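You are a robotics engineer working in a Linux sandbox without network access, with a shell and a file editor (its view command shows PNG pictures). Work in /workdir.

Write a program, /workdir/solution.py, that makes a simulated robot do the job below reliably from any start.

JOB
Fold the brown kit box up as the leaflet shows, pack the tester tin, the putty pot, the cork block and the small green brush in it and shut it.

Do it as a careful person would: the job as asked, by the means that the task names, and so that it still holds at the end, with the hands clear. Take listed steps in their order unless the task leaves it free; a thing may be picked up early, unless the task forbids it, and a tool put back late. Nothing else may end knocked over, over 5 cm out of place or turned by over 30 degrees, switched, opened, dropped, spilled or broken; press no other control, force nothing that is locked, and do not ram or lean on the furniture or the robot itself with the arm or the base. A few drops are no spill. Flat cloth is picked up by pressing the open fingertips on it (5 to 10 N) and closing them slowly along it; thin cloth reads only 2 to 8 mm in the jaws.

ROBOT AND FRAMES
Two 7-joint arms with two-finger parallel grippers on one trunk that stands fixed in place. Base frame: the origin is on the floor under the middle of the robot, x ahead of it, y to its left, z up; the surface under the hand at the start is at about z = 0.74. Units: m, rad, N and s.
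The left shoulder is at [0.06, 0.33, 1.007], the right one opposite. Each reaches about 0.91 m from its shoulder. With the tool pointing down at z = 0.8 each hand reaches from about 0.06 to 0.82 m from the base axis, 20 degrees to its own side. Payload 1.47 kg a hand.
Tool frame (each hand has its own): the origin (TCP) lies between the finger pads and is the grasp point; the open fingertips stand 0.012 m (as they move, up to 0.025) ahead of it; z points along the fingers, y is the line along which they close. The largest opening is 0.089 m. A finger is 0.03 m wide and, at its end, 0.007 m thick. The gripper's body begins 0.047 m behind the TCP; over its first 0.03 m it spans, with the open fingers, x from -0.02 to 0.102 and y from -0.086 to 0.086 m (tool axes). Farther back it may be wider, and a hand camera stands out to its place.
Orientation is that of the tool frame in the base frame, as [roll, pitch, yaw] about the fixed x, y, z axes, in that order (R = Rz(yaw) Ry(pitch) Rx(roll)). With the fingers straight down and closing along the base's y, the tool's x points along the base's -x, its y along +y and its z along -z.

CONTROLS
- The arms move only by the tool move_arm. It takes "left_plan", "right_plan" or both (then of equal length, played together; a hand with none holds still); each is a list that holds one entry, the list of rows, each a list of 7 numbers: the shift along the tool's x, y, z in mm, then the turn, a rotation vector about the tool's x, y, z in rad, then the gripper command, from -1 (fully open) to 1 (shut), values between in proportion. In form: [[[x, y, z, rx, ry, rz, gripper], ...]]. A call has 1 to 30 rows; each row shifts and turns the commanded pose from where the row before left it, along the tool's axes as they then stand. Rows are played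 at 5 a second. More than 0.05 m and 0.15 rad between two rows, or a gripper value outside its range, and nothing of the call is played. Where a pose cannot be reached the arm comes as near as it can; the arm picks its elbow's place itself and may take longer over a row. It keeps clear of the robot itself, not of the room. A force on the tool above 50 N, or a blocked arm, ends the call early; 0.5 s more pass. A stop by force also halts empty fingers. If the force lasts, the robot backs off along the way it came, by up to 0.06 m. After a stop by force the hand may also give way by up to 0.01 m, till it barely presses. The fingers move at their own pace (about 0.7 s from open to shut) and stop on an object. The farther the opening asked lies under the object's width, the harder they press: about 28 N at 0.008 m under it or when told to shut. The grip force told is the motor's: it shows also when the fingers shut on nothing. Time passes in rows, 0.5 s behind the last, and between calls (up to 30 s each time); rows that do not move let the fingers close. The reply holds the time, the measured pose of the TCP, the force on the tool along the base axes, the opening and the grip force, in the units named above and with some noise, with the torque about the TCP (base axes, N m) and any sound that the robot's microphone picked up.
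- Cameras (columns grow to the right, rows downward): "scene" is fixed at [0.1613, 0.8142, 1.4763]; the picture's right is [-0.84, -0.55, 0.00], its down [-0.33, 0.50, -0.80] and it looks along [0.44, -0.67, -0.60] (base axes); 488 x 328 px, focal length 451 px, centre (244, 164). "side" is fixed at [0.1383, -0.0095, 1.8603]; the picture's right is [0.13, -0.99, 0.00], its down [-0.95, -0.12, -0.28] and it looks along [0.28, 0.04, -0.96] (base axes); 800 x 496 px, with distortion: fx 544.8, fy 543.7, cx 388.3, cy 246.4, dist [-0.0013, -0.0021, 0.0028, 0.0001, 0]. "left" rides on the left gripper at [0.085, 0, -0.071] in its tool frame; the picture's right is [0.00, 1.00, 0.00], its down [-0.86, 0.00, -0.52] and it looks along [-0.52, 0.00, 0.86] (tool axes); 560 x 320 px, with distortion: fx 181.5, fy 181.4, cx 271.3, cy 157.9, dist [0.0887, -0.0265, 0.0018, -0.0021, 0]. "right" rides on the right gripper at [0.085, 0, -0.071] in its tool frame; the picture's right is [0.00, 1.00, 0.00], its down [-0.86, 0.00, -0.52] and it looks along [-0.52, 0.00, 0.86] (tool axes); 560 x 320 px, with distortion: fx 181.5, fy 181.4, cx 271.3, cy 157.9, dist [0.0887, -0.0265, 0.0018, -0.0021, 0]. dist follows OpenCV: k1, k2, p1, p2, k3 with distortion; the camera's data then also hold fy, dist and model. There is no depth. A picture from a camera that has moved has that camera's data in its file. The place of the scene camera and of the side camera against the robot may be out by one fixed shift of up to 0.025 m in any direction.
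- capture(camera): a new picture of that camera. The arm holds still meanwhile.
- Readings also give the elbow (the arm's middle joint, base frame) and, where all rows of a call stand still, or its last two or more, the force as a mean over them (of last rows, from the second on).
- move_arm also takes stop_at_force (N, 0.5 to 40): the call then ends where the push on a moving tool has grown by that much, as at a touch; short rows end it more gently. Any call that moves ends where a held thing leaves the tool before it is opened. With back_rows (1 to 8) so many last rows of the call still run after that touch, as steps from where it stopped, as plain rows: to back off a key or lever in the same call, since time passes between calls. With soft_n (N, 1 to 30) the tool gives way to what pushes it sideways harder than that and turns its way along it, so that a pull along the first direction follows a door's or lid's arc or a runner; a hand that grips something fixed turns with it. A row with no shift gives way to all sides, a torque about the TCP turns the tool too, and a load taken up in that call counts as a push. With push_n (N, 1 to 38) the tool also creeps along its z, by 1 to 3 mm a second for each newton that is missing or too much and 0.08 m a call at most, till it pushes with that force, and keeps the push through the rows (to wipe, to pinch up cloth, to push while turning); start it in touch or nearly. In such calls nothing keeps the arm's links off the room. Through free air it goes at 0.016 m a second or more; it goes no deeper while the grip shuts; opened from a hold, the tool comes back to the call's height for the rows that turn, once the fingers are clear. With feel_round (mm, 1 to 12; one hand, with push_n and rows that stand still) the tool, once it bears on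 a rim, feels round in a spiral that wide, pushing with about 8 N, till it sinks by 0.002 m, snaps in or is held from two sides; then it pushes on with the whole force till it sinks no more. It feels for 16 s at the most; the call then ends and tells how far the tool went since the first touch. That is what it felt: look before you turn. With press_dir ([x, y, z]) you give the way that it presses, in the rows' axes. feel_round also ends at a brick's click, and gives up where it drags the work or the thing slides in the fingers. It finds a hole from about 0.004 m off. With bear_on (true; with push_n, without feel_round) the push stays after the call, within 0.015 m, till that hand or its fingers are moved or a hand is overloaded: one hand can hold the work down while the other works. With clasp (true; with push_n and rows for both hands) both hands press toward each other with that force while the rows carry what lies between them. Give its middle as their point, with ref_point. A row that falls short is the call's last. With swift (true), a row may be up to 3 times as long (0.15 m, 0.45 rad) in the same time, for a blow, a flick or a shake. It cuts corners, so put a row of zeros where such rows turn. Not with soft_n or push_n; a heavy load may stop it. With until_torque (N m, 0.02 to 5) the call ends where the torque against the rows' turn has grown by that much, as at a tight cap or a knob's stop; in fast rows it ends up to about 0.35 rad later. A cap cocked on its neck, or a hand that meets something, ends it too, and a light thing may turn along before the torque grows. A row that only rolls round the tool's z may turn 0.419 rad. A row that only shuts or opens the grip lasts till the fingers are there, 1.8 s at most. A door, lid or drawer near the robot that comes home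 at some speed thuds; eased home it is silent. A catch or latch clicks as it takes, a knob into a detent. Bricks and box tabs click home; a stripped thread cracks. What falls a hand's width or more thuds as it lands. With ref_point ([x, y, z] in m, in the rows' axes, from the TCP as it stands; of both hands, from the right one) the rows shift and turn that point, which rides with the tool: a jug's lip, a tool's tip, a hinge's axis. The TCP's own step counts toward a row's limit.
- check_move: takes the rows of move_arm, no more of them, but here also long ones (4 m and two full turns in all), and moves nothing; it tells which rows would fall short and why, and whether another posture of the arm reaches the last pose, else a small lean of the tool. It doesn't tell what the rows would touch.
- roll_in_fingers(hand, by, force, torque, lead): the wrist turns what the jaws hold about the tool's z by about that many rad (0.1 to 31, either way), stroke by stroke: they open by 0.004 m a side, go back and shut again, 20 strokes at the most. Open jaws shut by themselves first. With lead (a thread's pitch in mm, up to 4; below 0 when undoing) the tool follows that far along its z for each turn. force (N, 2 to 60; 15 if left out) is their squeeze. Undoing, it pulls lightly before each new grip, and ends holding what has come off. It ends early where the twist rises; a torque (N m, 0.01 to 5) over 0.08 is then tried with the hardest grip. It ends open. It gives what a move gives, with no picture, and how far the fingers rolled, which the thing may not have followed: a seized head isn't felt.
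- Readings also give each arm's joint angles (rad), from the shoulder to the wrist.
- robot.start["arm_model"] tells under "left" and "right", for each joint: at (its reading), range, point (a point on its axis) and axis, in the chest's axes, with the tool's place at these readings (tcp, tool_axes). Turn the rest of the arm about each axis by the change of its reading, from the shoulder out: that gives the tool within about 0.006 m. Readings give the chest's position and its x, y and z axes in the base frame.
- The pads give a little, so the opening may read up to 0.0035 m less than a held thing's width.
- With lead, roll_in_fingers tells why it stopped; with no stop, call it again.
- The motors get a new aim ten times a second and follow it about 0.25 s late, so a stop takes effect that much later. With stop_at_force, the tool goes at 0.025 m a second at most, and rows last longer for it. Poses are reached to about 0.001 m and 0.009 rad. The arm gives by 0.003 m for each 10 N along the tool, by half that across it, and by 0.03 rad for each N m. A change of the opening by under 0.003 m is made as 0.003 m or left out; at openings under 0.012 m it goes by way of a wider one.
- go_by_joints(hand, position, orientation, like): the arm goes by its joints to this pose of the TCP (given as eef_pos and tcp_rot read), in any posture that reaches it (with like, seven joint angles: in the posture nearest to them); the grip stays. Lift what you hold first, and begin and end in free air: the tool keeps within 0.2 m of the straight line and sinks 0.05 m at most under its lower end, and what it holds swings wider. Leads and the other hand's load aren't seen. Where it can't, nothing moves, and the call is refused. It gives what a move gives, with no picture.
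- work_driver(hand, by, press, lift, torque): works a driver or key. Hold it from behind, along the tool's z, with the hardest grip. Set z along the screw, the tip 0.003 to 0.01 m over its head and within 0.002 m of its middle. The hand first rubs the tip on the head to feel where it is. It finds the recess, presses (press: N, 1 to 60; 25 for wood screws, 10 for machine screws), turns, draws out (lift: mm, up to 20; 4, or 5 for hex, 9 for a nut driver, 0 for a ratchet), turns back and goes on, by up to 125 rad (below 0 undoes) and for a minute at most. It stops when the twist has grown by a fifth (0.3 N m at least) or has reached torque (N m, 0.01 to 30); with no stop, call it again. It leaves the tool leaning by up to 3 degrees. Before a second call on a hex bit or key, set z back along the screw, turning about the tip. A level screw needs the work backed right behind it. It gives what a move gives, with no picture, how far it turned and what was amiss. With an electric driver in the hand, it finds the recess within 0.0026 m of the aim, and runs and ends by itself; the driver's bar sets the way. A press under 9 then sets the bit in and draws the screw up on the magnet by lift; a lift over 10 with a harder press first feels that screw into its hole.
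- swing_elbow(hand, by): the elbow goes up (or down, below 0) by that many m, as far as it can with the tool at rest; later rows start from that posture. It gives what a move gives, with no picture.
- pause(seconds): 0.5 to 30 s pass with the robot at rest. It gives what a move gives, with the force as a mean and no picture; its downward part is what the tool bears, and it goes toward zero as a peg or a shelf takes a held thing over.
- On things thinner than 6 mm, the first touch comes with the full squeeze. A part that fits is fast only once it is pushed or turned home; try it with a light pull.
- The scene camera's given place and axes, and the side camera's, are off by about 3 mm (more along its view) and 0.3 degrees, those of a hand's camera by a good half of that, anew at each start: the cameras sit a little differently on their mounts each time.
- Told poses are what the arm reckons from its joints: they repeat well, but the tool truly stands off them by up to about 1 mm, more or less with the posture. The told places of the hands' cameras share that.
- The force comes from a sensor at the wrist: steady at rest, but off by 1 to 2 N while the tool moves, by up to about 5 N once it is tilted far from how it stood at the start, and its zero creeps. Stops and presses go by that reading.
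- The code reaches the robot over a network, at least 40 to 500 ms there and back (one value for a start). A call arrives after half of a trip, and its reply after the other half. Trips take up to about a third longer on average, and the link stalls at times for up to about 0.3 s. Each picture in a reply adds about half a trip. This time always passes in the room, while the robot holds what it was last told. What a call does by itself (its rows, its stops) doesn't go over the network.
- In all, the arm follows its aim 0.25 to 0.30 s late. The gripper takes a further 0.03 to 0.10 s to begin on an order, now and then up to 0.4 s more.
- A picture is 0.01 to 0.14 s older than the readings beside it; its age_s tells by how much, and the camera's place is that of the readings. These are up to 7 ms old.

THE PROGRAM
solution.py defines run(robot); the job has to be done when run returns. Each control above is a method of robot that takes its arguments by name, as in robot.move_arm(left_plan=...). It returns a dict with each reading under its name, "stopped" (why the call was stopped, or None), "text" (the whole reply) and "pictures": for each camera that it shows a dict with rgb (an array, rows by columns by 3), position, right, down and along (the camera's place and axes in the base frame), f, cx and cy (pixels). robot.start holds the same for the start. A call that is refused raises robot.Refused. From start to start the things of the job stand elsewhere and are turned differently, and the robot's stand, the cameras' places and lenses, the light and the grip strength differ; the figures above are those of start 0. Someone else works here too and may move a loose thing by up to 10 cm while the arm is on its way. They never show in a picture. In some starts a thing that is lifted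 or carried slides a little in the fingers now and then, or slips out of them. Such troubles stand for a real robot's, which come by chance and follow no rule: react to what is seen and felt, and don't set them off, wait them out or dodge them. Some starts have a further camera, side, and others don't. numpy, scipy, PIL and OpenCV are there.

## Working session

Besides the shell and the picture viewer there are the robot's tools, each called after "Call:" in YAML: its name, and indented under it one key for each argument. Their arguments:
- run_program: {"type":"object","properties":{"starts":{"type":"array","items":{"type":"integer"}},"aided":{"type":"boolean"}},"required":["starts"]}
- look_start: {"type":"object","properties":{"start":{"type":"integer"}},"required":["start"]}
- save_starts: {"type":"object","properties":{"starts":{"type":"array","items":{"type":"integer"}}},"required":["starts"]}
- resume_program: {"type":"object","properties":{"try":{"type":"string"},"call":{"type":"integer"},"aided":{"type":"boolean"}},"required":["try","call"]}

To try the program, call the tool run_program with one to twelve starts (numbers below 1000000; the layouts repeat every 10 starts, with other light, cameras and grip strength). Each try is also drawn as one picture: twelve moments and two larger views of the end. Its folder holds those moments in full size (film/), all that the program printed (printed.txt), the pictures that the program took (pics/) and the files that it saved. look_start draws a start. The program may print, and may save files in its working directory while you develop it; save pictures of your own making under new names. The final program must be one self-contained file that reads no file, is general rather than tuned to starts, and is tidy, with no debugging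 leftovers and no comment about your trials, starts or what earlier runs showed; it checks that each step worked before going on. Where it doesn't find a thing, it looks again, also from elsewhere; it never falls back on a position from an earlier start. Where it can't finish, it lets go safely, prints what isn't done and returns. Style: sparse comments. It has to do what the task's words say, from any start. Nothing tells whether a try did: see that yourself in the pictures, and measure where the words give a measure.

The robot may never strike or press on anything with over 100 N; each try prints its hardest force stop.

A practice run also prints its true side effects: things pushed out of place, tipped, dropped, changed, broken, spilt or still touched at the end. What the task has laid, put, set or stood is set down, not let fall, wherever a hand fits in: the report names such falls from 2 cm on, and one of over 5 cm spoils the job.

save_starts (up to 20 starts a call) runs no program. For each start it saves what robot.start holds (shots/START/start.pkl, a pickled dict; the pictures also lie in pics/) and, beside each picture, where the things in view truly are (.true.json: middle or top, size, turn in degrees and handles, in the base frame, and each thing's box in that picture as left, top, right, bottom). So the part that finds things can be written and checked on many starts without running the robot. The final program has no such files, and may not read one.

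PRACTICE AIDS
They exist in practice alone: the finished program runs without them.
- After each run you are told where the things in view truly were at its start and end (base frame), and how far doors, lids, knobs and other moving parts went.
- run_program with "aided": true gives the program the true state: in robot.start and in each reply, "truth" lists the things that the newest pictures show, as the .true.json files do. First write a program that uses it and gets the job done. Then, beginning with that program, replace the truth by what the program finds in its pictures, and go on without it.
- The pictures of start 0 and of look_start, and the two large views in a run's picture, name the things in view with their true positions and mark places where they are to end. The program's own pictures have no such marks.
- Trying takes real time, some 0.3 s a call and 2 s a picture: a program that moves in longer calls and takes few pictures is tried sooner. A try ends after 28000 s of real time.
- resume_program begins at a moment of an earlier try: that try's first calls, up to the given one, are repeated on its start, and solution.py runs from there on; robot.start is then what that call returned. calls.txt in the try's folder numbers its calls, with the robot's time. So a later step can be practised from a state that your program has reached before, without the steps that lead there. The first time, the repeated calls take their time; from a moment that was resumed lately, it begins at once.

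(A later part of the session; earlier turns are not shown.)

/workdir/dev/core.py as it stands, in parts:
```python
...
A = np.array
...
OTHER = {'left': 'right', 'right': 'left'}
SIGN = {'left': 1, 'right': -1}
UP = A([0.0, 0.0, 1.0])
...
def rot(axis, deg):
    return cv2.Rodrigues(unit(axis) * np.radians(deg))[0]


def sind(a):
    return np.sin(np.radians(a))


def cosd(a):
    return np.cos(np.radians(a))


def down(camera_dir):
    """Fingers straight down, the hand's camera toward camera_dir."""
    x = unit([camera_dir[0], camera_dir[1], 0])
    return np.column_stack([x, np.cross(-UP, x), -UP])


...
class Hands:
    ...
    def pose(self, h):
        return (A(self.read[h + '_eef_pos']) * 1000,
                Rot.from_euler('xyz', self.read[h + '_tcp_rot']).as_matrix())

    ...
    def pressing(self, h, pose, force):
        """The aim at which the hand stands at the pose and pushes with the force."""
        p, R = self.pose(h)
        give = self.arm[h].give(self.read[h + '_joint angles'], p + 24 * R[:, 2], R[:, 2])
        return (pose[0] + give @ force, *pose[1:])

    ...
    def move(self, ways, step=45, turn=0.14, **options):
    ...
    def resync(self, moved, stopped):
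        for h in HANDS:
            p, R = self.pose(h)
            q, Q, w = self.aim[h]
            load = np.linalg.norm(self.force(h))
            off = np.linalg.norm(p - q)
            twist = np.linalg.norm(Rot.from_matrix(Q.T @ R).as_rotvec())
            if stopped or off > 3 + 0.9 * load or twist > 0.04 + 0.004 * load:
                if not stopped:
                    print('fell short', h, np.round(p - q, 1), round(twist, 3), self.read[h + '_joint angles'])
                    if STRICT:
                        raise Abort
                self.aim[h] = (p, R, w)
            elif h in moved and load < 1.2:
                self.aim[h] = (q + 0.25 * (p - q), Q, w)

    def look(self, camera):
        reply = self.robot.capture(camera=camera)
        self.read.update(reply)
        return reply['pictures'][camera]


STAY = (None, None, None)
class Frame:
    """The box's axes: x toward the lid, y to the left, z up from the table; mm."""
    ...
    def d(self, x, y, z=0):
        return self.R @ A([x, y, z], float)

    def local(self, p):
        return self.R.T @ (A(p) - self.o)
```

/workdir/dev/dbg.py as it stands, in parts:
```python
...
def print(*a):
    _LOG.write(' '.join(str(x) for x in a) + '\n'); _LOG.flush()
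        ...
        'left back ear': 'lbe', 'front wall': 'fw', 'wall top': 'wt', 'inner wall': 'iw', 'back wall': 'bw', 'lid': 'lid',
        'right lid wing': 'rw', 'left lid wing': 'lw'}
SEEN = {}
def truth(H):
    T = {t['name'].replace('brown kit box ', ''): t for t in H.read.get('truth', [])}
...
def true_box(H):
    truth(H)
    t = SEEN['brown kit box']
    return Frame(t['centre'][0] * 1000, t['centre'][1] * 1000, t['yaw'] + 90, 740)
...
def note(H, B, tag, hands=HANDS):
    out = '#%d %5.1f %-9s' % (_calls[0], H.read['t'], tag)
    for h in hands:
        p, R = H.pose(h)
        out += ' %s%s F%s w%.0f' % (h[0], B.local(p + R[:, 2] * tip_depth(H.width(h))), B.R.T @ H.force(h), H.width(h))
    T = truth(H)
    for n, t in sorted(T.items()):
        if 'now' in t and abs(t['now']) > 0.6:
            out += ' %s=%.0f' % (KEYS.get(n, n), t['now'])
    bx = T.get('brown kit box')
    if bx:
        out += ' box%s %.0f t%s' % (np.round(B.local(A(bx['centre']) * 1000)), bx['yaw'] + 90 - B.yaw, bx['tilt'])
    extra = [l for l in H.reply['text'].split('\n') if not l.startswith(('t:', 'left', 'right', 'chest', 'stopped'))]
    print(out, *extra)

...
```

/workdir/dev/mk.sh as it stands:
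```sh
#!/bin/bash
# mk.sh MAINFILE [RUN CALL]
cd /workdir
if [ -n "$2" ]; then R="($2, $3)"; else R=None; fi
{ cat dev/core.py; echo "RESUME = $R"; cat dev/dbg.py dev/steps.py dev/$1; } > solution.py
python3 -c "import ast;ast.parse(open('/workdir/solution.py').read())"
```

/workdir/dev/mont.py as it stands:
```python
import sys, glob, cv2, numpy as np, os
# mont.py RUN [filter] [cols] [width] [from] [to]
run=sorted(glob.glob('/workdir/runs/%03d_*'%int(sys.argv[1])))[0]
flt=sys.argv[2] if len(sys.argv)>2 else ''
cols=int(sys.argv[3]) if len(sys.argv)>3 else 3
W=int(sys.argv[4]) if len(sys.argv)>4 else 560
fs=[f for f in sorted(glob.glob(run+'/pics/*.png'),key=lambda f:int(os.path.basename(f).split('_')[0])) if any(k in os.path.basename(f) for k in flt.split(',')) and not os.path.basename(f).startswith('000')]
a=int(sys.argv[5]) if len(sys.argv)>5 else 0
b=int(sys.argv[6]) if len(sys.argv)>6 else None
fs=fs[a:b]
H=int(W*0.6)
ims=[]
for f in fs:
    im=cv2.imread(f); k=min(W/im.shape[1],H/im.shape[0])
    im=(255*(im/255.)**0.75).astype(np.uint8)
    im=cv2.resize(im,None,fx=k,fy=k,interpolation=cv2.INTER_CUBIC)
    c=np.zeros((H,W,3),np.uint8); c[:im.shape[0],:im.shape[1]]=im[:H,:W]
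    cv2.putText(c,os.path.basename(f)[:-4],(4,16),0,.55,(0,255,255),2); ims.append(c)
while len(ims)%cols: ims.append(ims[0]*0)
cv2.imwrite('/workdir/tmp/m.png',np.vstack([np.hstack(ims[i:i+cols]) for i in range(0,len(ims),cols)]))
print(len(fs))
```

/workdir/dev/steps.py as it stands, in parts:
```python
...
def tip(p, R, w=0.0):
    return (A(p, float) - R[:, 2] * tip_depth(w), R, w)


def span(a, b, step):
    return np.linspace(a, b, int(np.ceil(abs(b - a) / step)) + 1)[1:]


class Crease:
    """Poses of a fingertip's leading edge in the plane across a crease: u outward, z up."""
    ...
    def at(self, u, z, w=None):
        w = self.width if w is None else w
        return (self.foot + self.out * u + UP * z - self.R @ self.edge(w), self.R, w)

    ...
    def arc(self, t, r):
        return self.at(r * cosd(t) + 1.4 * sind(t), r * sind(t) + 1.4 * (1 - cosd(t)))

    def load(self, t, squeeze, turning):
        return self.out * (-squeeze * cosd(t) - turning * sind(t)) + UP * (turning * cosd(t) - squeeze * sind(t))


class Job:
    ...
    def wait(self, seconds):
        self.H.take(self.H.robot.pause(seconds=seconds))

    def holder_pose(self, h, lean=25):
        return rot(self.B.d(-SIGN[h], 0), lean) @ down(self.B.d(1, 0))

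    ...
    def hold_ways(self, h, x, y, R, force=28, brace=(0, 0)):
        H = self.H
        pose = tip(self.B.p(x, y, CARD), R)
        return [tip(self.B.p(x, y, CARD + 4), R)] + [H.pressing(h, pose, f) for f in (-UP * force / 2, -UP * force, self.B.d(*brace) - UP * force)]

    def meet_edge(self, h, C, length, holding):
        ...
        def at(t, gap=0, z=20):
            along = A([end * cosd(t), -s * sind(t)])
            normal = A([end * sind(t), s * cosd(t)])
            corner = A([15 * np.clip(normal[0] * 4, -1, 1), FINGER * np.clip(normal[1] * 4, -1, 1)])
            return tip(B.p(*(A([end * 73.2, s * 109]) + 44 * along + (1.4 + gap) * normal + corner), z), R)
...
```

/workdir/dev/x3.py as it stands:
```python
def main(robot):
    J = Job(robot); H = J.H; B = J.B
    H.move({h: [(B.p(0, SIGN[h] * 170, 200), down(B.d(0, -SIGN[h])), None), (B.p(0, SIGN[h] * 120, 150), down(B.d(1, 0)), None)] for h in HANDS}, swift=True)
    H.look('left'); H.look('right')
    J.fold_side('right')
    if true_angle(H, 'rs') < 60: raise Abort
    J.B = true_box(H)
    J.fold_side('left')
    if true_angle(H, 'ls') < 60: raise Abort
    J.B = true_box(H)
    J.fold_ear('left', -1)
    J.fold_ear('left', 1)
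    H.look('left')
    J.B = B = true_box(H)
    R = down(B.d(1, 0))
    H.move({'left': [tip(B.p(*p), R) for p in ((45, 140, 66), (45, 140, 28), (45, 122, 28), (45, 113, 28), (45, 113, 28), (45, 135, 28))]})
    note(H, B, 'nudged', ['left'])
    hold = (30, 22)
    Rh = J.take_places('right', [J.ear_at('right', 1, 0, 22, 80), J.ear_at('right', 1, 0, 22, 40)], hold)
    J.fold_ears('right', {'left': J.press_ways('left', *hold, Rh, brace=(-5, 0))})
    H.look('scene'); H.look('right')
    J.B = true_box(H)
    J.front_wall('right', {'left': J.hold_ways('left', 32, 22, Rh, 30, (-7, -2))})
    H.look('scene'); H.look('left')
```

Call:
resume_program:
  try: "022_start0"
  call: 41
  aided: true

```text
start 0: the program ran to its end; ended at 101 s after 10 calls; force stops 0; side effects: none; picture: runs/026_start0/film.png
truly, at the start (base frame, m): brown kit box middle [0.499, -0.045, 0.741], turned -94.0 degrees; tester tin middle [0.402, 0.176, 0.751], turned 90.0 degrees; brown kit box inside top [0.5, -0.045, 0.743], turned -94.0 degrees; putty pot middle [0.344, -0.274, 0.751], turned 96.0 degrees; cork block middle [0.491, 0.198, 0.75], turned 76.0 degrees; small green brush middle [0.494, -0.371, 0.748], turned -67.0 degrees; brown kit box right side middle [0.489, -0.176, 0.741], turned to 0.0 degrees (shut 90.0, open 0.0); brown kit box right front ear middle [0.387, -0.168, 0.741], turned to -0.0 degrees (shut 90.0, open 0.0); brown kit box right back ear middle [0.589, -0.183, 0.741], turned to 0.0 degrees (shut 90.0, open 0.0); brown kit box left front ear middle [0.406, 0.093, 0.741], turned to -0.0 degrees (shut 90.0, open 0.0); brown kit box right lid wing middle [0.69, -0.18, 0.741], turned to 0.0 degrees (shut 90.0, open 0.0); brown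 kit box front wall middle [0.398, -0.038, 0.741], turned to -0.0 degrees (shut 90.0, open 0.0); brown kit box back wall middle [0.6, -0.053, 0.741], turned to -0.0 degrees (shut 90.0, open 0.0); brown kit box wall top middle [0.37, -0.036, 0.741], turned to -0.0 degrees (shut 90.0, open 0.0); brown kit box left side middle [0.508, 0.086, 0.741], turned to 0.0 degrees (shut 90.0, open 0.0); brown kit box inner wall middle [0.343, -0.034, 0.741], turned to -0.0 degrees (shut 90.0, open 0.0)
truly, at the end (base frame, m): brown kit box middle [0.495, -0.042, 0.742], turned -94.0 degrees; tester tin middle [0.402, 0.176, 0.751], turned 90.0 degrees; brown kit box inside top [0.496, -0.042, 0.743], turned -94.0 degrees; putty pot middle [0.344, -0.274, 0.751], turned 96.0 degrees; cork block middle [0.491, 0.198, 0.75], turned 76.0 degrees; small green brush middle [0.494, -0.371, 0.748], turned -67.0 degrees; brown kit box left front ear middle [0.427, 0.04, 0.766], turned to 89.6 degrees (shut 90.0, open 0.0); brown kit box wall top middle [0.421, -0.037, 0.791], turned to 89.8 degrees (shut 90.0, open 0.0); brown kit box inner wall middle [0.425, -0.037, 0.766], turned to 89.3 degrees (shut 90.0, open 0.0); brown kit box front wall middle [0.418, -0.037, 0.766], turned to 89.4 degrees (shut 90.0, open 0.0); brown kit box left side middle [0.502, 0.065, 0.766], turned to 89.3 degrees (shut 90.0, open 0.0); brown kit box right side middle [0.488, -0.148, 0.766], turned to 89.4 degrees (shut 90.0, open 0.0); brown kit box left back ear middle [0.575, 0.032, 0.766], turned to 86.2 degrees (shut 90.0, open 0.0); brown kit box right back ear middle [0.566, -0.126, 0.766], turned to 83.1 degrees (shut 90.0, open 0.0); brown kit box back wall middle [0.596, -0.049, 0.742], turned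 to -0.1 degrees (shut 90.0, open 0.0); brown kit box left lid wing middle [0.703, 0.065, 0.742], turned to 0.0 degrees (shut 90.0, open 0.0)
truly, parts that move: brown kit box right side turns from 90 (shut) to 0 (open) degrees: 0 at the start, 0 to 89.8 on the way, 89.4 at the end; brown kit box right front ear turns from 90 (shut) to 0 (open) degrees: -0 at the start, -0 to 90 on the way, 89.6 at the end; brown kit box right back ear turns from 90 (shut) to 0 (open) degrees: 0 at the start, 0 to 83.3 on the way, 83.1 at the end; brown kit box left front ear turns from 90 (shut) to 0 (open) degrees: -0 at the start, -0 to 89.6 on the way, 89.6 at the end; brown kit box right lid wing turns from 90 (shut) to 0 (open) degrees: 0 at the start, 0 to 0 on the way, 0 at the end; brown kit box front wall turns from 90 (shut) to 0 (open) degrees: -0 at the start, -0 to 90.5 on the way, 89.4 at the end; brown kit box back wall turns from 90 (shut) to 0 (open) degrees: -0 at the start, -0.4 to 0.5 on the way, -0.1 at the end; brown kit box wall top turns from 90 (shut) to 0 (open) degrees: -0 at the start, -0 to 94.9 on the way, 89.8 at the end
```

```bash
cd /workdir && tail -8 runs/026_start0/log.txt
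```

```text
#40  89.5 astride   l[-57.9  69.8  25.4] F[0.3 0.  0.4] w66 r[-40.7 -20.3  21. ] F[1.1 0.4 2.5] w0 fw=87 iw=45 lbe=86 lfe=89 ls=90 rbe=83 rfe=89 rs=90 wt=89 box[-8.  0.  2.] 0 t0
#42  91.0 low       l[-59.3  65.4   9.2] F[-1.8  0.9 -0.6] w48 r[-40.2 -20.5  21. ] F[ 1.9 -0.8  1.9] w0 fw=88 iw=44 lbe=86 ls=89 rbe=83 rfe=90 rs=89 wt=90 box[-7. -1.  1.] -2 t0
#43  92.3 pinch     l[-66.9  65.5  10. ] F[ 0.2  0.2 -0.1] w26 r[-41.2 -20.5  20.5] F[-0.1 -0.1  0. ] w0 fw=89 iw=65 lbe=86 ls=90 rbe=83 rfe=90 rs=90 wt=95 box[-1.  2.  3.] 0 t1
#44  94.7 shut      l[-70.5  66.    9.2] F[ 1.   0.3 -0.3] w10 r[-41.1 -20.5  20.5] F[ 0.  -0.1  0.1] w0 fw=90 iw=110 lbe=86 ls=90 rbe=83 rfe=90 rs=90 wt=70 box[3. 2. 2.] 0 t0
#45  96.1 shut      l[-74.1  64.8   9.3] F[-0.   0.1 -0.6] w9 r[-71.2 -20.   65.9] F[-0.2 -0.3  0. ] w0 fw=90 iw=109 lbe=86 ls=90 rbe=83 rfe=90 rs=90 wt=71 box[-0.  1.  3.] 0 t0
#47  98.5 press     l[-73.   65.2  10.1] F[-0.   0.4 -0.1] w16 r[-72.2 -20.9  52.2] F[-1.3 -1.  11. ] w0 fw=90 iw=96 lbe=86 ls=89 rbe=83 rfe=90 rs=89 wt=83 box[-0.  1.  1.] 0 t0 heard: click, click
#48  99.7 press     l[-73.1  65.3  10.2] F[-0.   0.3 -0.1] w16 r[-71.7 -20.9  51.3] F[-0.5 -0.4 28.2] w0 fw=90 iw=89 lbe=86 ls=89 rbe=83 rfe=90 rs=89 wt=90 box[-0.  1.  1.] 0 t0
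#49 100.8 off       l[-72.8  65.2  10. ] F[-0.   0.4  0. ] w16 r[-71.5 -19.7  70.1] F[-0.2 -0.  -0.1] w0 fw=89 iw=89 lbe=86 ls=89 rbe=83 rfe=90 rs=89 wt=90 box[-0.  1.  2.] 0 t0
```

```bash
cd /workdir && cat >> dev/steps.py <<'E'

    def off(self, h, z):
        p, R = self.H.pose(h)
        return [(p + UP, R, None), (A([p[0], p[1], max(p[2], self.B.o[2] + z)]), None, None)]

    def drag(self, h, target):
        H, B = self.H, self.B
        H.move({h: [(None, None, 0), STAY], OTHER[h]: self.off(OTHER[h], 110)})
        self.B = B = true_box(H)
        p, R = H.pose(h)
        ways = []
        for k in np.linspace(0, 1, 7)[1:]:
            k = k * k * (3 - 2 * k)
            F = Frame(*(B.o + k * (target.o - B.o))[:2], B.yaw + k * (target.yaw - B.yaw), B.o[2])
            ways.append((F.p(*B.local(p)), F.R @ B.R.T @ R, 0))
        H.move({h: ways + [STAY, (None, None, 30), STAY]})
        self.B = true_box(H)
        note(H, target, 'dragged')

    def bend(self, h, C, length, turning, over, seconds):
        H = self.H
        radius = lambda t: np.interp(t, [60, 100], [length, length - 6])
        squeeze = lambda t: 2.7 * turning * np.interp(t, [0, 8, 40, 65, 95], [0.65, 1, 1, 0.8, 0])
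        push = lambda t: turning * np.interp(t, [0, 3, 20, 100], [0.1, 0.3, 1, 0.8])
        ways = [H.pressing(h, C.arc(t, radius(t)), C.load(t, squeeze(t), push(t))) for t in (0, 2, 5, 9, 15, 23, 33, 45, 58, *span(58, over, 15))]
        H.move({h: ways[:7]})
        note(H, self.B, 'bend')
        H.move({h: ways[7:]})
        note(H, self.B, 'over')
        if seconds:
            self.wait(seconds)
        H.move({h: [C.arc(t, length - 4) for t in span(over, 0.55 * over, 18)] + [C.arc(0.5 * over, length + 14)]})
        note(H, self.B, 'free', [h])

    def fold_flap(self, h, over, seconds):
        H, B, s, o = self.H, self.B, SIGN[h], OTHER[h]
        C = Crease(B.p(268.5, s * 12, 0), B.d(1, 0), down(B.d(0, s)))
        Rh = rot(B.d(0, -1), 28) @ down(B.d(0, -s))
        hold = (180, -s * 22)
        H.move({h: self.off(h, 100) + [C.at(51, 90), C.at(51, 15)],
                o: self.off(o, 100) + [tip(B.p(20, -s * 90, 95), H.aim[o][1]), tip(B.p(*hold, 80), Rh), tip(B.p(*hold, 15), Rh)]}, swift=True)
        self.meet_edge(h, C, 40.5, {o: self.hold_ways(o, *hold, Rh, 32, (8, 0))})
        self.bend(h, C, 40.5, 6.2, over, seconds)

    def fold_wing(self, h, over, seconds):
        H, B, s, o = self.H, self.B, SIGN[h], OTHER[h]
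        C = Crease(B.p(197, s * 102, 0), B.d(0, s), down(B.d(1, 0)))
        Rh = self.holder_pose(o)
        hold = (192, -s * 22)
        H.move({h: self.off(h, 100) + [C.at(53, 85), C.at(53, 15)],
                o: self.off(o, 100) + [tip(B.p(hold[0], -s * 60, 85), Rh), tip(B.p(*hold, 60), Rh), tip(B.p(*hold, 15), Rh)]}, swift=True)
        self.meet_edge(h, C, 43, {o: self.hold_ways(o, *hold, Rh, 28, (0, 5 * s))})
        self.bend(h, C, 43, 3.9, over, seconds)
E
cat >> dev/x3.py <<'E'
    B = J.B
    J.drag('left', Frame(*B.p(-120, 0, 0)[:2], B.yaw, 740))
    J.fold_flap('right', 160, 4)
    H.look('right')
    J.B = true_box(H)
    J.fold_wing('right', 135, 0)
    J.B = true_box(H)
    J.fold_wing('left', 135, 0)
    H.look('scene'); H.look('left')
E
dev/mk.sh x3.py 26 51
```

```text
(no output)
```

Call:
resume_program:
  try: "026_start0"
  call: 51
  aided: true

```text
start 0: the program ran to its end; ended at 108 s after 4 calls; force stops 0; side effects: none; picture: runs/027_start0/film.png
truly, at the start (base frame, m): brown kit box middle [0.499, -0.045, 0.741], turned -94.0 degrees; tester tin middle [0.402, 0.176, 0.751], turned 90.0 degrees; brown kit box inside top [0.5, -0.045, 0.743], turned -94.0 degrees; putty pot middle [0.344, -0.274, 0.751], turned 96.0 degrees; cork block middle [0.491, 0.198, 0.75], turned 76.0 degrees; small green brush middle [0.494, -0.371, 0.748], turned -67.0 degrees; brown kit box right side middle [0.489, -0.176, 0.741], turned to 0.0 degrees (shut 90.0, open 0.0); brown kit box right front ear middle [0.387, -0.168, 0.741], turned to -0.0 degrees (shut 90.0, open 0.0); brown kit box right back ear middle [0.589, -0.183, 0.741], turned to 0.0 degrees (shut 90.0, open 0.0); brown kit box left front ear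 middle [0.406, 0.093, 0.741], turned to -0.0 degrees (shut 90.0, open 0.0); brown kit box right lid wing middle [0.69, -0.18, 0.741], turned to 0.0 degrees (shut 90.0, open 0.0); brown kit box front wall middle [0.398, -0.038, 0.741], turned to -0.0 degrees (shut 90.0, open 0.0); brown kit box back wall middle [0.6, -0.053, 0.741], turned to -0.0 degrees (shut 90.0, open 0.0); brown kit box wall top middle [0.37, -0.036, 0.741], turned to -0.0 degrees (shut 90.0, open 0.0); brown kit box left side middle [0.508, 0.086, 0.741], turned to 0.0 degrees (shut 90.0, open 0.0); brown kit box inner wall middle [0.343, -0.034, 0.741], turned to -0.0 degrees (shut 90.0, open 0.0)
truly, at the end (base frame, m): brown kit box middle [0.375, -0.035, 0.742], turned -94.0 degrees; tester tin middle [0.402, 0.176, 0.751], turned 90.0 degrees; brown kit box inside top [0.376, -0.035, 0.743], turned -94.0 degrees; putty pot middle [0.344, -0.274, 0.751], turned 96.0 degrees; cork block middle [0.491, 0.198, 0.75], turned 76.0 degrees; small green brush middle [0.494, -0.371, 0.748], turned -67.0 degrees; brown kit box lid flap middle [0.663, -0.053, 0.741], turned to 0.0 degrees (shut 90.0, open 0.0); brown kit box lid middle [0.571, -0.047, 0.741], turned to 0.1 degrees (shut 90.0, open 0.0); brown kit box back wall middle [0.476, -0.041, 0.742], turned to -0.2 degrees (shut 90.0, open 0.0); brown kit box left back ear middle [0.455, 0.04, 0.766], turned to 86.1 degrees (shut 90.0, open 0.0); brown kit box left lid wing middle [0.582, 0.073, 0.742], turned to 0.0 degrees (shut 90.0, open 0.0); brown kit box right back ear middle [0.446, -0.119, 0.766], turned to 83.1 degrees (shut 90.0, open 0.0); brown kit box right lid wing middle [0.567, -0.168, 0.742], turned to 0.3 degrees (shut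 90.0, open 0.0); brown kit box left side middle [0.381, 0.072, 0.766], turned to 89.3 degrees (shut 90.0, open 0.0); brown kit box right side middle [0.368, -0.141, 0.766], turned to 89.4 degrees (shut 90.0, open 0.0); brown kit box wall top middle [0.301, -0.03, 0.791], turned to 88.4 degrees (shut 90.0, open 0.0)
truly, parts that move: brown kit box right side turns from 90 (shut) to 0 (open) degrees: 0 at the start, 0 to 89.8 on the way, 89.4 at the end; brown kit box right front ear turns from 90 (shut) to 0 (open) degrees: -0 at the start, -0 to 90 on the way, 89.6 at the end; brown kit box right back ear turns from 90 (shut) to 0 (open) degrees: 0 at the start, 0 to 83.3 on the way, 83.1 at the end; brown kit box left front ear turns from 90 (shut) to 0 (open) degrees: -0 at the start, -0 to 89.6 on the way, 89.6 at the end; brown kit box right lid wing turns from 90 (shut) to 0 (open) degrees: 0 at the start, 0 to 0.3 on the way, 0.3 at the end; brown kit box front wall turns from 90 (shut) to 0 (open) degrees: -0 at the start, -0 to 90.5 on the way, 89.4 at the end; brown kit box back wall turns from 90 (shut) to 0 (open) degrees: -0 at the start, -0.4 to 0.5 on the way, -0.2 at the end; brown kit box wall top turns from 90 (shut) to 0 (open) degrees: -0 at the start, -0 to 94.9 on the way, 88.4 at the end
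```

```bash
cd /workdir && sed -n '/^#49/,$p' runs/027_start0/log.txt | sed -E 's/ (lbe|lfe|ls|rbe|rfe|rs|fw|iw|wt)=[-0-9]+//g'
```

```text
#49 100.8 off       l[-72.8  65.2  10. ] F[-0.   0.4  0. ] w16 r[-71.5 -19.7  70.1] F[-0.2 -0.  -0.1] w0 box[-0.  1.  2.] 0 t0
#53 105.2 dragged   l[-73.6  64.2  10.5] F[0.  0.3 0.1] w30 r[ 48.9 -19.7  85.1] F[-0.1 -0.1  0.1] w0 box[-0. -0.  2.] 0 t0
fell short left [-16.    9.8  67.1] 0.059 [1.271, 0.417, -0.611, 2.128, -0.035, 0.3, 2.276]
abort
```

```bash
cd /workdir && python3 -c "
import pickle
s,it=pickle.load(open('runs/027_start0/tape.pkl','rb'))
print(it[53][2]['text'])
print(s['arm_model']['left']['range'])
"; python3 dev/mont.py 27 '' 1 900; cat dev/kin.py | head -80
```

```text
t: 108.2
left_eef_pos: [0.5287, -0.015, 0.8436]
left_tcp_rot: [2.705, 0.026, 1.494]
left_wrist_force: [-0.1, -0.3, 0.6]
left_moment: [0.05, 0.03, 0.02]
left_grip_width: 0.0
left_grip_force: 20.5
left_joint angles: [1.271, 0.417, -0.611, 2.128, -0.035, 0.3, 2.276]
left_elbow: [0.1351, 0.1879, 1.2572]
left hand out of reach, approached as far as the arm can: row 7 (row 7: the arm would meet the other arm; short by 0.018 m and 0.052 rad)
right_eef_pos: [0.6989, -0.0698, 0.78]
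right_tcp_rot: [3.142, 0.0, -1.642]
right_wrist_force: [-0.1, -0.2, 0.1]
right_moment: [0.03, -0.01, -0.01]
right_grip_width: 0.0
right_grip_force: 22.6
right_joint angles: [0.806, 1.187, -0.86, 1.012, 0.833, 1.25, 1.703]
right_elbow: [0.2859, -0.152, 1.0849]
left joints allow a turn about the tool's z of: [5.76, -1.047]
right joints allow a turn about the tool's z of: [0.0, -5.061]
chest position: [-0.0, -0.0, 1.007]
chest axes: [[1.0, 0.0, 0.0], [0.0, 1.0, 0.0], [0.0, 0.0, 1.0]]
[[-3.05433, 3.05433], [-2.02458, 2.05949], [-3.05433, 3.05433], [-0.05236, 3.15905], [-3.05433, 3.05433], [-1.65806, 3.10669], [-3.05433, 3.05433]]
2
class Arm:
    def __init__(s, model, chest):
        s.q0 = A(model['at']); s.lim = A(model['range'])
        s.pt = A(model['point']) + chest; s.ax = A(model['axis'])
        s.ax /= np.linalg.norm(s.ax, axis=1)[:, None]
        s.tcp = A(model['tcp']) + chest
        s.R0 = Rot.from_matrix(A(model['tool_axes']).T).as_matrix()
    def fk(s, q):
        R, t = np.eye(3), np.zeros(3)
        pts, axes = [], []
        for p, a, d in zip(s.pt, s.ax, A(q) - s.q0):
            pts.append(R @ p + t); axes.append(R @ a)
            Q = cv2.Rodrigues(a * d)[0]
            t = R @ (p - Q @ p) + t; R = R @ Q
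        p = R @ s.tcp + t
        pts, axes = A(pts), A(axes)
        J = np.vstack([np.cross(axes, p - pts).T, axes.T])
        return p, R @ s.R0, J, pts
```

View /workdir/tmp/m.png

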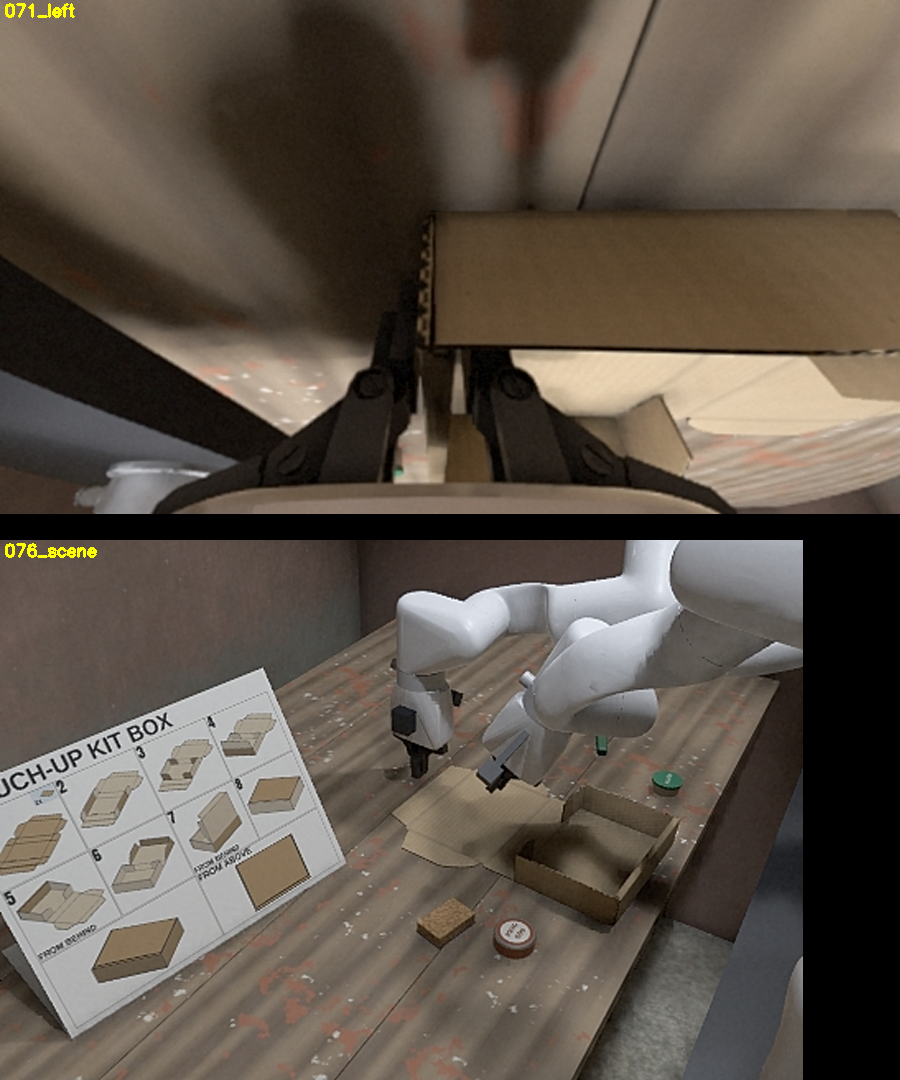

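```bash
cd /workdir && python3 - <<'E'
s=open('dev/steps.py').read()
s=s.replace("Rh = rot(B.d(0, -1), 28) @ down(B.d(0, -s))","Rh = rot(B.d(s, 0), 22) @ down(B.d(cosd(25), -s * sind(25)))")
open('dev/steps.py','w').write(s)
s=open('dev/core.py').read()
s=s.replace("print('fell short', h, np.round(p - q, 1), round(twist, 3), self.read[h + '_joint angles'])","print('fell short', h, np.round(p - q, 1), round(twist, 3), self.read[h + '_joint angles'], [l for l in self.reply['text'].split('\\n') if ' hand ' in l])")
open('dev/core.py','w').write(s)
s=open('dev/dbg.py').read()
s=s.replace("if not l.startswith(('t:', 'left', 'right', 'chest', 'stopped'))]","if not l.startswith(('t:', 'left_', 'right_', 'left joints', 'right joints', 'chest', 'stopped'))]")
s=s.replace("'left lid wing': 'lw'}","'left lid wing': 'lw', 'lid flap': 'flap'}")
s=s.replace("if 'now' in t and abs(t['now']) > 0.6:","if 'now' in t and abs(t['now']) > 0.6 and abs(t['now'] - SHOWN.get(n, 0)) > 1.5:\n            SHOWN[n] = t['now']")
s=s.replace("SEEN = {}","SEEN = {}\nSHOWN = {}")
open('dev/dbg.py','w').write(s)
E
dev/mk.sh x3.py 27 53
```

```text
(no output)
```

Call:
resume_program:
  try: "027_start0"
  call: 53
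  aided: true

```text
start 0: the program ran to its end; ended at 146 s after 20 calls; force stops 0; side effects: kit box lid is still touched; picture: runs/028_start0/film.png
truly, at the start (base frame, m): brown kit box middle [0.499, -0.045, 0.741], turned -94.0 degrees; tester tin middle [0.402, 0.176, 0.751], turned 90.0 degrees; brown kit box inside top [0.5, -0.045, 0.743], turned -94.0 degrees; putty pot middle [0.344, -0.274, 0.751], turned 96.0 degrees; cork block middle [0.491, 0.198, 0.75], turned 76.0 degrees; small green brush middle [0.494, -0.371, 0.748], turned -67.0 degrees; brown kit box right side middle [0.489, -0.176, 0.741], turned to 0.0 degrees (shut 90.0, open 0.0); brown kit box right front ear middle [0.387, -0.168, 0.741], turned to -0.0 degrees (shut 90.0, open 0.0); brown kit box right back ear middle [0.589, -0.183, 0.741], turned to 0.0 degrees (shut 90.0, open 0.0); brown kit box left front ear middle [0.406, 0.093, 0.741], turned to -0.0 degrees (shut 90.0, open 0.0); brown kit box right lid wing middle [0.69, -0.18, 0.741], turned to 0.0 degrees (shut 90.0, open 0.0); brown kit box front wall middle [0.398, -0.038, 0.741], turned to -0.0 degrees (shut 90.0, open 0.0); brown kit box back wall middle [0.6, -0.053, 0.741], turned to -0.0 degrees (shut 90.0, open 0.0); brown kit box wall top middle [0.37, -0.036, 0.741], turned to -0.0 degrees (shut 90.0, open 0.0); brown kit box left side middle [0.508, 0.086, 0.741], turned to 0.0 degrees (shut 90.0, open 0.0); brown kit box inner wall middle [0.343, -0.034, 0.741], turned to -0.0 degrees (shut 90.0, open 0.0)
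truly, at the end (base frame, m): brown kit box middle [0.373, -0.033, 0.742], turned -94.0 degrees; tester tin middle [0.402, 0.176, 0.751], turned 90.0 degrees; brown kit box inside top [0.375, -0.034, 0.743], turned -94.0 degrees; putty pot middle [0.344, -0.274, 0.751], turned 96.0 degrees; cork block middle [0.491, 0.198, 0.75], turned 76.0 degrees; small green brush middle [0.494, -0.371, 0.748], turned -67.0 degrees; brown kit box lid middle [0.57, -0.046, 0.741], turned to 0.0 degrees (shut 90.0, open 0.0); brown kit box left lid wing middle [0.58, 0.071, 0.753], turned to 37.2 degrees (shut 90.0, open 0.0); brown kit box lid flap middle [0.64, -0.05, 0.762], turned to 93.0 degrees (shut 90.0, open 0.0); brown kit box right lid wing middle [0.565, -0.163, 0.752], turned to 35.4 degrees (shut 90.0, open 0.0); brown kit box back wall middle [0.474, -0.04, 0.741], turned to -0.0 degrees (shut 90.0, open 0.0); brown kit box right back ear middle [0.444, -0.118, 0.766], turned to 83.1 degrees (shut 90.0, open 0.0); brown kit box left back ear middle [0.453, 0.041, 0.766], turned to 86.1 degrees (shut 90.0, open 0.0); brown kit box right side middle [0.366, -0.14, 0.766], turned to 89.4 degrees (shut 90.0, open 0.0); brown kit box left side middle [0.38, 0.073, 0.766], turned to 89.3 degrees (shut 90.0, open 0.0); brown kit box wall top middle [0.299, -0.029, 0.791], turned to 88.4 degrees (shut 90.0, open 0.0)
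truly, parts that move: brown kit box right side turns from 90 (shut) to 0 (open) degrees: 0 at the start, 0 to 89.4 on the way, 89.4 at the end; brown kit box right front ear turns from 90 (shut) to 0 (open) degrees: -0 at the start, -0 to -0 on the way, -0 at the end; brown kit box right back ear turns from 90 (shut) to 0 (open) degrees: 0 at the start, 0 to 83.1 on the way, 83.1 at the end; brown kit box left front ear turns from 90 (shut) to 0 (open) degrees: -0 at the start, -0 to 89.6 on the way, 89.6 at the end; brown kit box right lid wing turns from 90 (shut) to 0 (open) degrees: 0 at the start, 0 to 35.4 on the way, 35.4 at the end; brown kit box front wall turns from 90 (shut) to 0 (open) degrees: -0 at the start, -0 to 89.5 on the way, 89.4 at the end; brown kit box back wall turns from 90 (shut) to 0 (open) degrees: -0 at the start, -0.2 to -0 on the way, -0 at the end; brown kit box wall top turns from 90 (shut) to 0 (open) degrees: -0 at the start, -0 to 89.9 on the way, 88.4 at the end
```

```bash
cd /workdir && sed -n '/^#53/,$p' runs/028_start0/log.txt
```

```text
#53 105.2 dragged   l[-73.6  64.2  10.5] F[0.  0.3 0.1] w30 r[ 48.9 -19.7  85.1] F[-0.1 -0.1  0.1] w0 box[-0. -0.  2.] 0 t0
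#55 109.9 edge      l[179.7  22.4   4.1] F[-10.1   1.2  35. ] w0 r[314.8 -11.9   0. ] F[ 5.8 -0.8  3.1] w0 box[0. 0. 2.] 0 t0
edge -0.24575978099115048 -0.04845574657883844
#56 112.0 bend      l[179.7  22.4   4.1] F[-10.2   1.4  35.2] w0 r[308.  -12.1  19.9] F[14.1 -1.1  2.6] w0 flap=30 box[0. 0. 2.] 0 t0
#57 114.5 over      l[179.6  22.4   4. ] F[-9.6  1.1 34.8] w0 r[241.3 -11.9  14. ] F[1.9 0.4 5.6] w0 flap=160 box[0. 0. 2.] 0 t0
#59 121.7 free      r[285.3 -11.8  54.5] F[-0.3 -0.   0.3] w0 flap=93 box[0. 0. 2.] 0 t0
#62 127.0 edge      l[191.8  22.5   2.9] F[-0.5  6.1 29.4] w0 r[ 196.7 -146.9   -0.2] F[ 0.1 -2.7  2.4] w0 box[-1.  1.  2.] 0 t0
#63 128.1 edge      l[191.8  22.5   2.9] F[-0.6  6.2 29.2] w0 r[ 196.7 -146.7   -0.2] F[-0.  -5.3  2.7] w0 box[-1.  1.  2.] 0 t0
edge -4.327403210896932 -0.21939465766081412
#64 130.2 bend      l[191.8  22.5   2.9] F[-0.4  6.1 29.2] w0 r[ 196.5 -139.    22.2] F[-0.4 -9.8  1.2] w0 rw=34 box[-1.  1.  2.] 0 t0
#65 132.5 over      l[191.8  22.5   2.9] F[-0.4  6.  29.5] w0 r[196.8 -76.8  27.5] F[-0.2 -0.1  0.3] w0 rw=35 box[-1.  1.  2.] 0 t0
#66 134.2 free      r[ 197.  -126.5   53.9] F[-0.   0.1  0.1] w0 box[-1.  1.  2.] 0 t0
#68 138.9 edge      l[195.3 151.8  -0.6] F[-1.4  8.1  3.6] w0 r[191.5 -22.3   2.9] F[-2.  -4.6 30.4] w0 box[-1.  1.  2.] 0 t0
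edge 0.7518169523028106 -0.6484557465787475
#69 141.0 bend      l[195.6 144.3  22.1] F[0.4 9.1 0.5] w0 r[191.5 -22.3   2.9] F[-2.  -4.8 30.4] w0 lw=34 box[-1.  1.  2.] 0 t0
#70 143.3 over      l[195.6  81.2  27.1] F[-0.   0.2  0. ] w0 r[191.5 -22.3   3. ] F[-1.8 -4.6 30.4] w0 lw=37 box[-1.  1.  2.] 0 t0
#71 145.8 free      l[196.7 132.7  52.6] F[-0.2 -0.1 -0.1] w0 box[-1.  1.  2.] 0 t0
```

```bash
cd /workdir && python3 - <<'E'
s=open('dev/steps.py').read()
i=s.index("    def bend(self")
j=s.index("    def fold_flap(")
s=s[:i]+'''    def bend(self, h, C, length, turning, over, seconds):
        H = self.H
        lift = lambda t: H.pressing(h, C.arc(t, length), C.load(t, turning * np.interp(t, [0, 8, 30, 45], [1.8, 2.7, 2.7, 2.2]),
                                                                 turning * np.interp(t, [0, 3, 20], [0.1, 0.3, 1])))
        H.move({h: [lift(t) for t in (0, 2, 5, 9, 15, 23, 33, 45)]})
        note(H, self.B, 'bend')
        push = lambda t: H.pressing(h, C.under(t, length), C.load(t, turning * np.interp(t, [20, 45, 85], [1.6, 1.4, 0]), turning * np.interp(t, [18, 35, 100], [0.3, 1, 0.8])))
        H.move({h: [C.arc(30, length), C.arc(20, length + 5), C.under(18, length + 5), C.under(18, length + 1)] + [push(t) for t in (19, 24, 32, 44, 58, 74)]})
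        note(H, self.B, 'again', [h])
        H.move({h: [push(t) for t in span(74, over, 16)]})
        note(H, self.B, 'over')
        if seconds:
            self.wait(seconds)
        H.move({h: [C.under(t, length) for t in span(over, 0.55 * over, 18)] + [C.arc(0.5 * over, length + 14)]})
        note(H, self.B, 'free', [h])

'''+s[j:]
s=s.replace('''    def load(self, t''','''    def under(self, t, r, below=8):
        low = max(t, 90)
        return self.at(r * cosd(t) + 1.4 * sind(t) - below * cosd(low), r * sind(t) + 1.4 * (1 - cosd(t)) - below * sind(low))

    def load(self, t''')
s=s.replace("self.meet_edge(h, C, 43,","self.meet_edge(h, C, 41.5,").replace("self.bend(h, C, 43,","self.bend(h, C, 41.5,")
s+='''
    def raise_back(self, h):
        H, B, s, o = self.H, self.B, SIGN[h], OTHER[h]
        R = down(B.d(0, s))
        Rh = self.holder_pose(o)
        hold = (25, -s * 22)
        on_flap = lambda z, w: tip(B.p(268, s * 30, z), R, w)
        H.move({h: self.off(h, 110) + [on_flap(80, 40), on_flap(50, 40)],
                o: self.off(o, 110) + [tip(B.p(hold[0], -s * 50, 100), Rh), tip(B.p(*hold, 70), Rh), tip(B.p(*hold, 15), Rh)]}, swift=True)
        H.move({h: [on_flap(20, 40), on_flap(20, 0), STAY, STAY], o: self.hold_ways(o, *hold, Rh, 20)})
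        note(H, B, 'grip')
        p = H.aim[h][0]
        pivot = B.p(76.5, 0, 1.4)
        turned = lambda t: (pivot + rot(B.d(0, -1), t) @ (p - pivot), rot(B.d(0, -1), t) @ R, 0)
        for a, b in ((0, 24), (24, 48)):
            H.move({h: [turned(t) for t in span(a, b, 6)]})
            note(H, B, 'turned')
'''
open('dev/steps.py','w').write(s)
E
cat > dev/x3_tail.txt <<'E'
E
python3 - <<'E'
s=open('/workdir/dev/x3.py').read()
s=s.replace("J.fold_flap('right', 160, 4)","J.fold_flap('right', 160, 4)")
open('/workdir/dev/x3.py','w').write(s)
E
rm dev/x3_tail.txt; dev/mk.sh x3.py 28 55
```

```text
(no output)
```

Call:
resume_program:
  try: "028_start0"
  call: 55
  aided: true

```text
start 0: the program ran to its end; ended at 150 s after 20 calls; force stops 0; side effects: kit box lid is still touched; picture: runs/029_start0/film.png
truly, at the start (base frame, m): brown kit box middle [0.499, -0.045, 0.741], turned -94.0 degrees; tester tin middle [0.402, 0.176, 0.751], turned 90.0 degrees; brown kit box inside top [0.5, -0.045, 0.743], turned -94.0 degrees; putty pot middle [0.344, -0.274, 0.751], turned 96.0 degrees; cork block middle [0.491, 0.198, 0.75], turned 76.0 degrees; small green brush middle [0.494, -0.371, 0.748], turned -67.0 degrees; brown kit box right side middle [0.489, -0.176, 0.741], turned to 0.0 degrees (shut 90.0, open 0.0); brown kit box right front ear middle [0.387, -0.168, 0.741], turned to -0.0 degrees (shut 90.0, open 0.0); brown kit box right back ear middle [0.589, -0.183, 0.741], turned to 0.0 degrees (shut 90.0, open 0.0); brown kit box left front ear middle [0.406, 0.093, 0.741], turned to -0.0 degrees (shut 90.0, open 0.0); brown kit box right lid wing middle [0.69, -0.18, 0.741], turned to 0.0 degrees (shut 90.0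, open 0.0); brown kit box front wall middle [0.398, -0.038, 0.741], turned to -0.0 degrees (shut 90.0, open 0.0); brown kit box back wall middle [0.6, -0.053, 0.741], turned to -0.0 degrees (shut 90.0, open 0.0); brown kit box wall top middle [0.37, -0.036, 0.741], turned to -0.0 degrees (shut 90.0, open 0.0); brown kit box left side middle [0.508, 0.086, 0.741], turned to 0.0 degrees (shut 90.0, open 0.0); brown kit box inner wall middle [0.343, -0.034, 0.741], turned to -0.0 degrees (shut 90.0, open 0.0)
truly, at the end (base frame, m): brown kit box middle [0.373, -0.034, 0.742], turned -94.0 degrees; tester tin middle [0.402, 0.176, 0.751], turned 90.0 degrees; brown kit box inside top [0.375, -0.034, 0.743], turned -94.0 degrees; putty pot middle [0.344, -0.274, 0.751], turned 96.0 degrees; cork block middle [0.491, 0.198, 0.75], turned 76.0 degrees; small green brush middle [0.494, -0.371, 0.748], turned -67.0 degrees; brown kit box lid middle [0.57, -0.046, 0.741], turned to 0.0 degrees (shut 90.0, open 0.0); brown kit box left lid wing middle [0.58, 0.062, 0.759], turned to 67.5 degrees (shut 90.0, open 0.0); brown kit box right lid wing middle [0.566, -0.156, 0.759], turned to 67.2 degrees (shut 90.0, open 0.0); brown kit box lid flap middle [0.64, -0.051, 0.762], turned to 93.0 degrees (shut 90.0, open 0.0); brown kit box back wall middle [0.474, -0.04, 0.741], turned to -0.0 degrees (shut 90.0, open 0.0); brown kit box right back ear middle [0.444, -0.118, 0.766], turned to 83.1 degrees (shut 90.0, open 0.0); brown kit box left back ear middle [0.453, 0.041, 0.766], turned to 86.1 degrees (shut 90.0, open 0.0); brown kit box right side middle [0.366, -0.14, 0.766], turned to 89.4 degrees (shut 90.0, open 0.0); brown kit box left side middle [0.38, 0.073, 0.766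], turned to 89.3 degrees (shut 90.0, open 0.0); brown kit box wall top middle [0.3, -0.029, 0.791], turned to 88.4 degrees (shut 90.0, open 0.0)
truly, parts that move: brown kit box right side turns from 90 (shut) to 0 (open) degrees: 0 at the start, 0 to 89.4 on the way, 89.4 at the end; brown kit box right front ear turns from 90 (shut) to 0 (open) degrees: -0 at the start, -0 to -0 on the way, -0 at the end; brown kit box right back ear turns from 90 (shut) to 0 (open) degrees: 0 at the start, 0 to 83.1 on the way, 83.1 at the end; brown kit box left front ear turns from 90 (shut) to 0 (open) degrees: -0 at the start, -0 to 89.6 on the way, 89.6 at the end; brown kit box right lid wing turns from 90 (shut) to 0 (open) degrees: 0 at the start, 0 to 133.4 on the way, 67.2 at the end; brown kit box front wall turns from 90 (shut) to 0 (open) degrees: -0 at the start, -0 to 89.5 on the way, 89.4 at the end; brown kit box back wall turns from 90 (shut) to 0 (open) degrees: -0 at the start, -0.2 to -0 on the way, -0 at the end; brown kit box wall top turns from 90 (shut) to 0 (open) degrees: -0 at the start, -0 to 89.9 on the way, 88.4 at the end
```

```bash
cd /workdir && sed -n '/^#55/,$p' runs/029_start0/log.txt
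```

```text
#55 109.9 edge      l[179.7  22.4   4.1] F[-10.1   1.2  35. ] w0 r[314.8 -11.9   0. ] F[ 5.8 -0.8  3.1] w0 box[0. 0. 2.] 0 t0
edge -0.24575978099115048 -0.04845574657883844
#56 112.3 bend      l[179.9  22.3   4.1] F[-9.8  1.1 34.9] w0 r[302.7 -12.   27.4] F[10.9 -1.4  4.5] w0 flap=43 box[0. 0. 2.] 0 t0
#57 115.1 again     r[287.  -12.   34.1] F[ 4.7 -1.   4.2] w0 flap=73 box[0. 0. 2.] 0 t0
#58 117.0 over      l[180.   22.4   4.1] F[-9.7  1.3 34.9] w0 r[243.3 -12.   13.4] F[1.  0.9 3.4] w0 flap=159 box[0. 0. 2.] 0 t0
#60 123.3 free      r[284.  -12.2  55.8] F[-0.3  0.3  0.3] w0 flap=93 box[0. 0. 2.] 0 t0
#63 128.6 edge      l[191.   22.7   2.8] F[-0.9  5.7 28.5] w0 r[ 196.9 -146.7   -0.2] F[ 0.3 -4.5  2.6] w0 box[-1.  1.  2.] 0 t0
edge -2.7907273967608646 -0.20766761963420777
#64 130.9 bend      l[191.   22.7   2.8] F[-0.9  5.5 28.5] w0 r[ 196.8 -134.1   29.2] F[-0.3 -7.6  1.9] w0 rw=44 box[-1.  1.  2.] 0 t0
#65 133.6 again     r[ 197.6 -118.3   34.3] F[-0.7 -4.8  2.5] w0 rw=74 box[-1.  1.  2.] 0 t0
#66 135.1 over      l[191.1  22.7   2.8] F[-2.5  6.7 29.6] w0 r[197.5 -82.4  26.8] F[-0.3 -2.2  2.9] w0 rw=133 box[-1.  1.  2.] 0 t0
#67 137.0 free      r[ 197.  -127.4   52.3] F[-0.2 -0.   0. ] w0 rw=67 box[-1.  1.  2.] 0 t0
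#69 140.9 edge      l[195.9 150.9  -0.6] F[-1.7  9.   3.7] w0 r[192.1 -22.    3. ] F[-0.7 -4.5 28.5] w0 box[-1. -0.  2.] 0 t0
edge 1.4464327787873046 -0.6368752776672864
#70 143.3 bend      l[195.9 139.7  27.1] F[-0.1  8.2  1.7] w0 r[192.1 -22.    3. ] F[-1.  -4.4 28.5] w0 lw=43 box[-1. -0.  2.] 0 t0
#71 146.0 again     l[197.1 122.7  33.9] F[0.3 4.2 1.8] w0 lw=74 box[-1. -0.  2.] 0 t0
#72 147.5 over      l[197.6  86.8  26.3] F[1.4 2.  2.8] w0 r[192.1 -22.    3. ] F[-1.  -4.5 28.6] w0 lw=134 box[-1. -0.  2.] 0 t0
#73 149.4 free      l[196.6 132.4  51.9] F[-0.2  0.1  0. ] w0 lw=68 box[-1. -0.  2.] 0 t0
```

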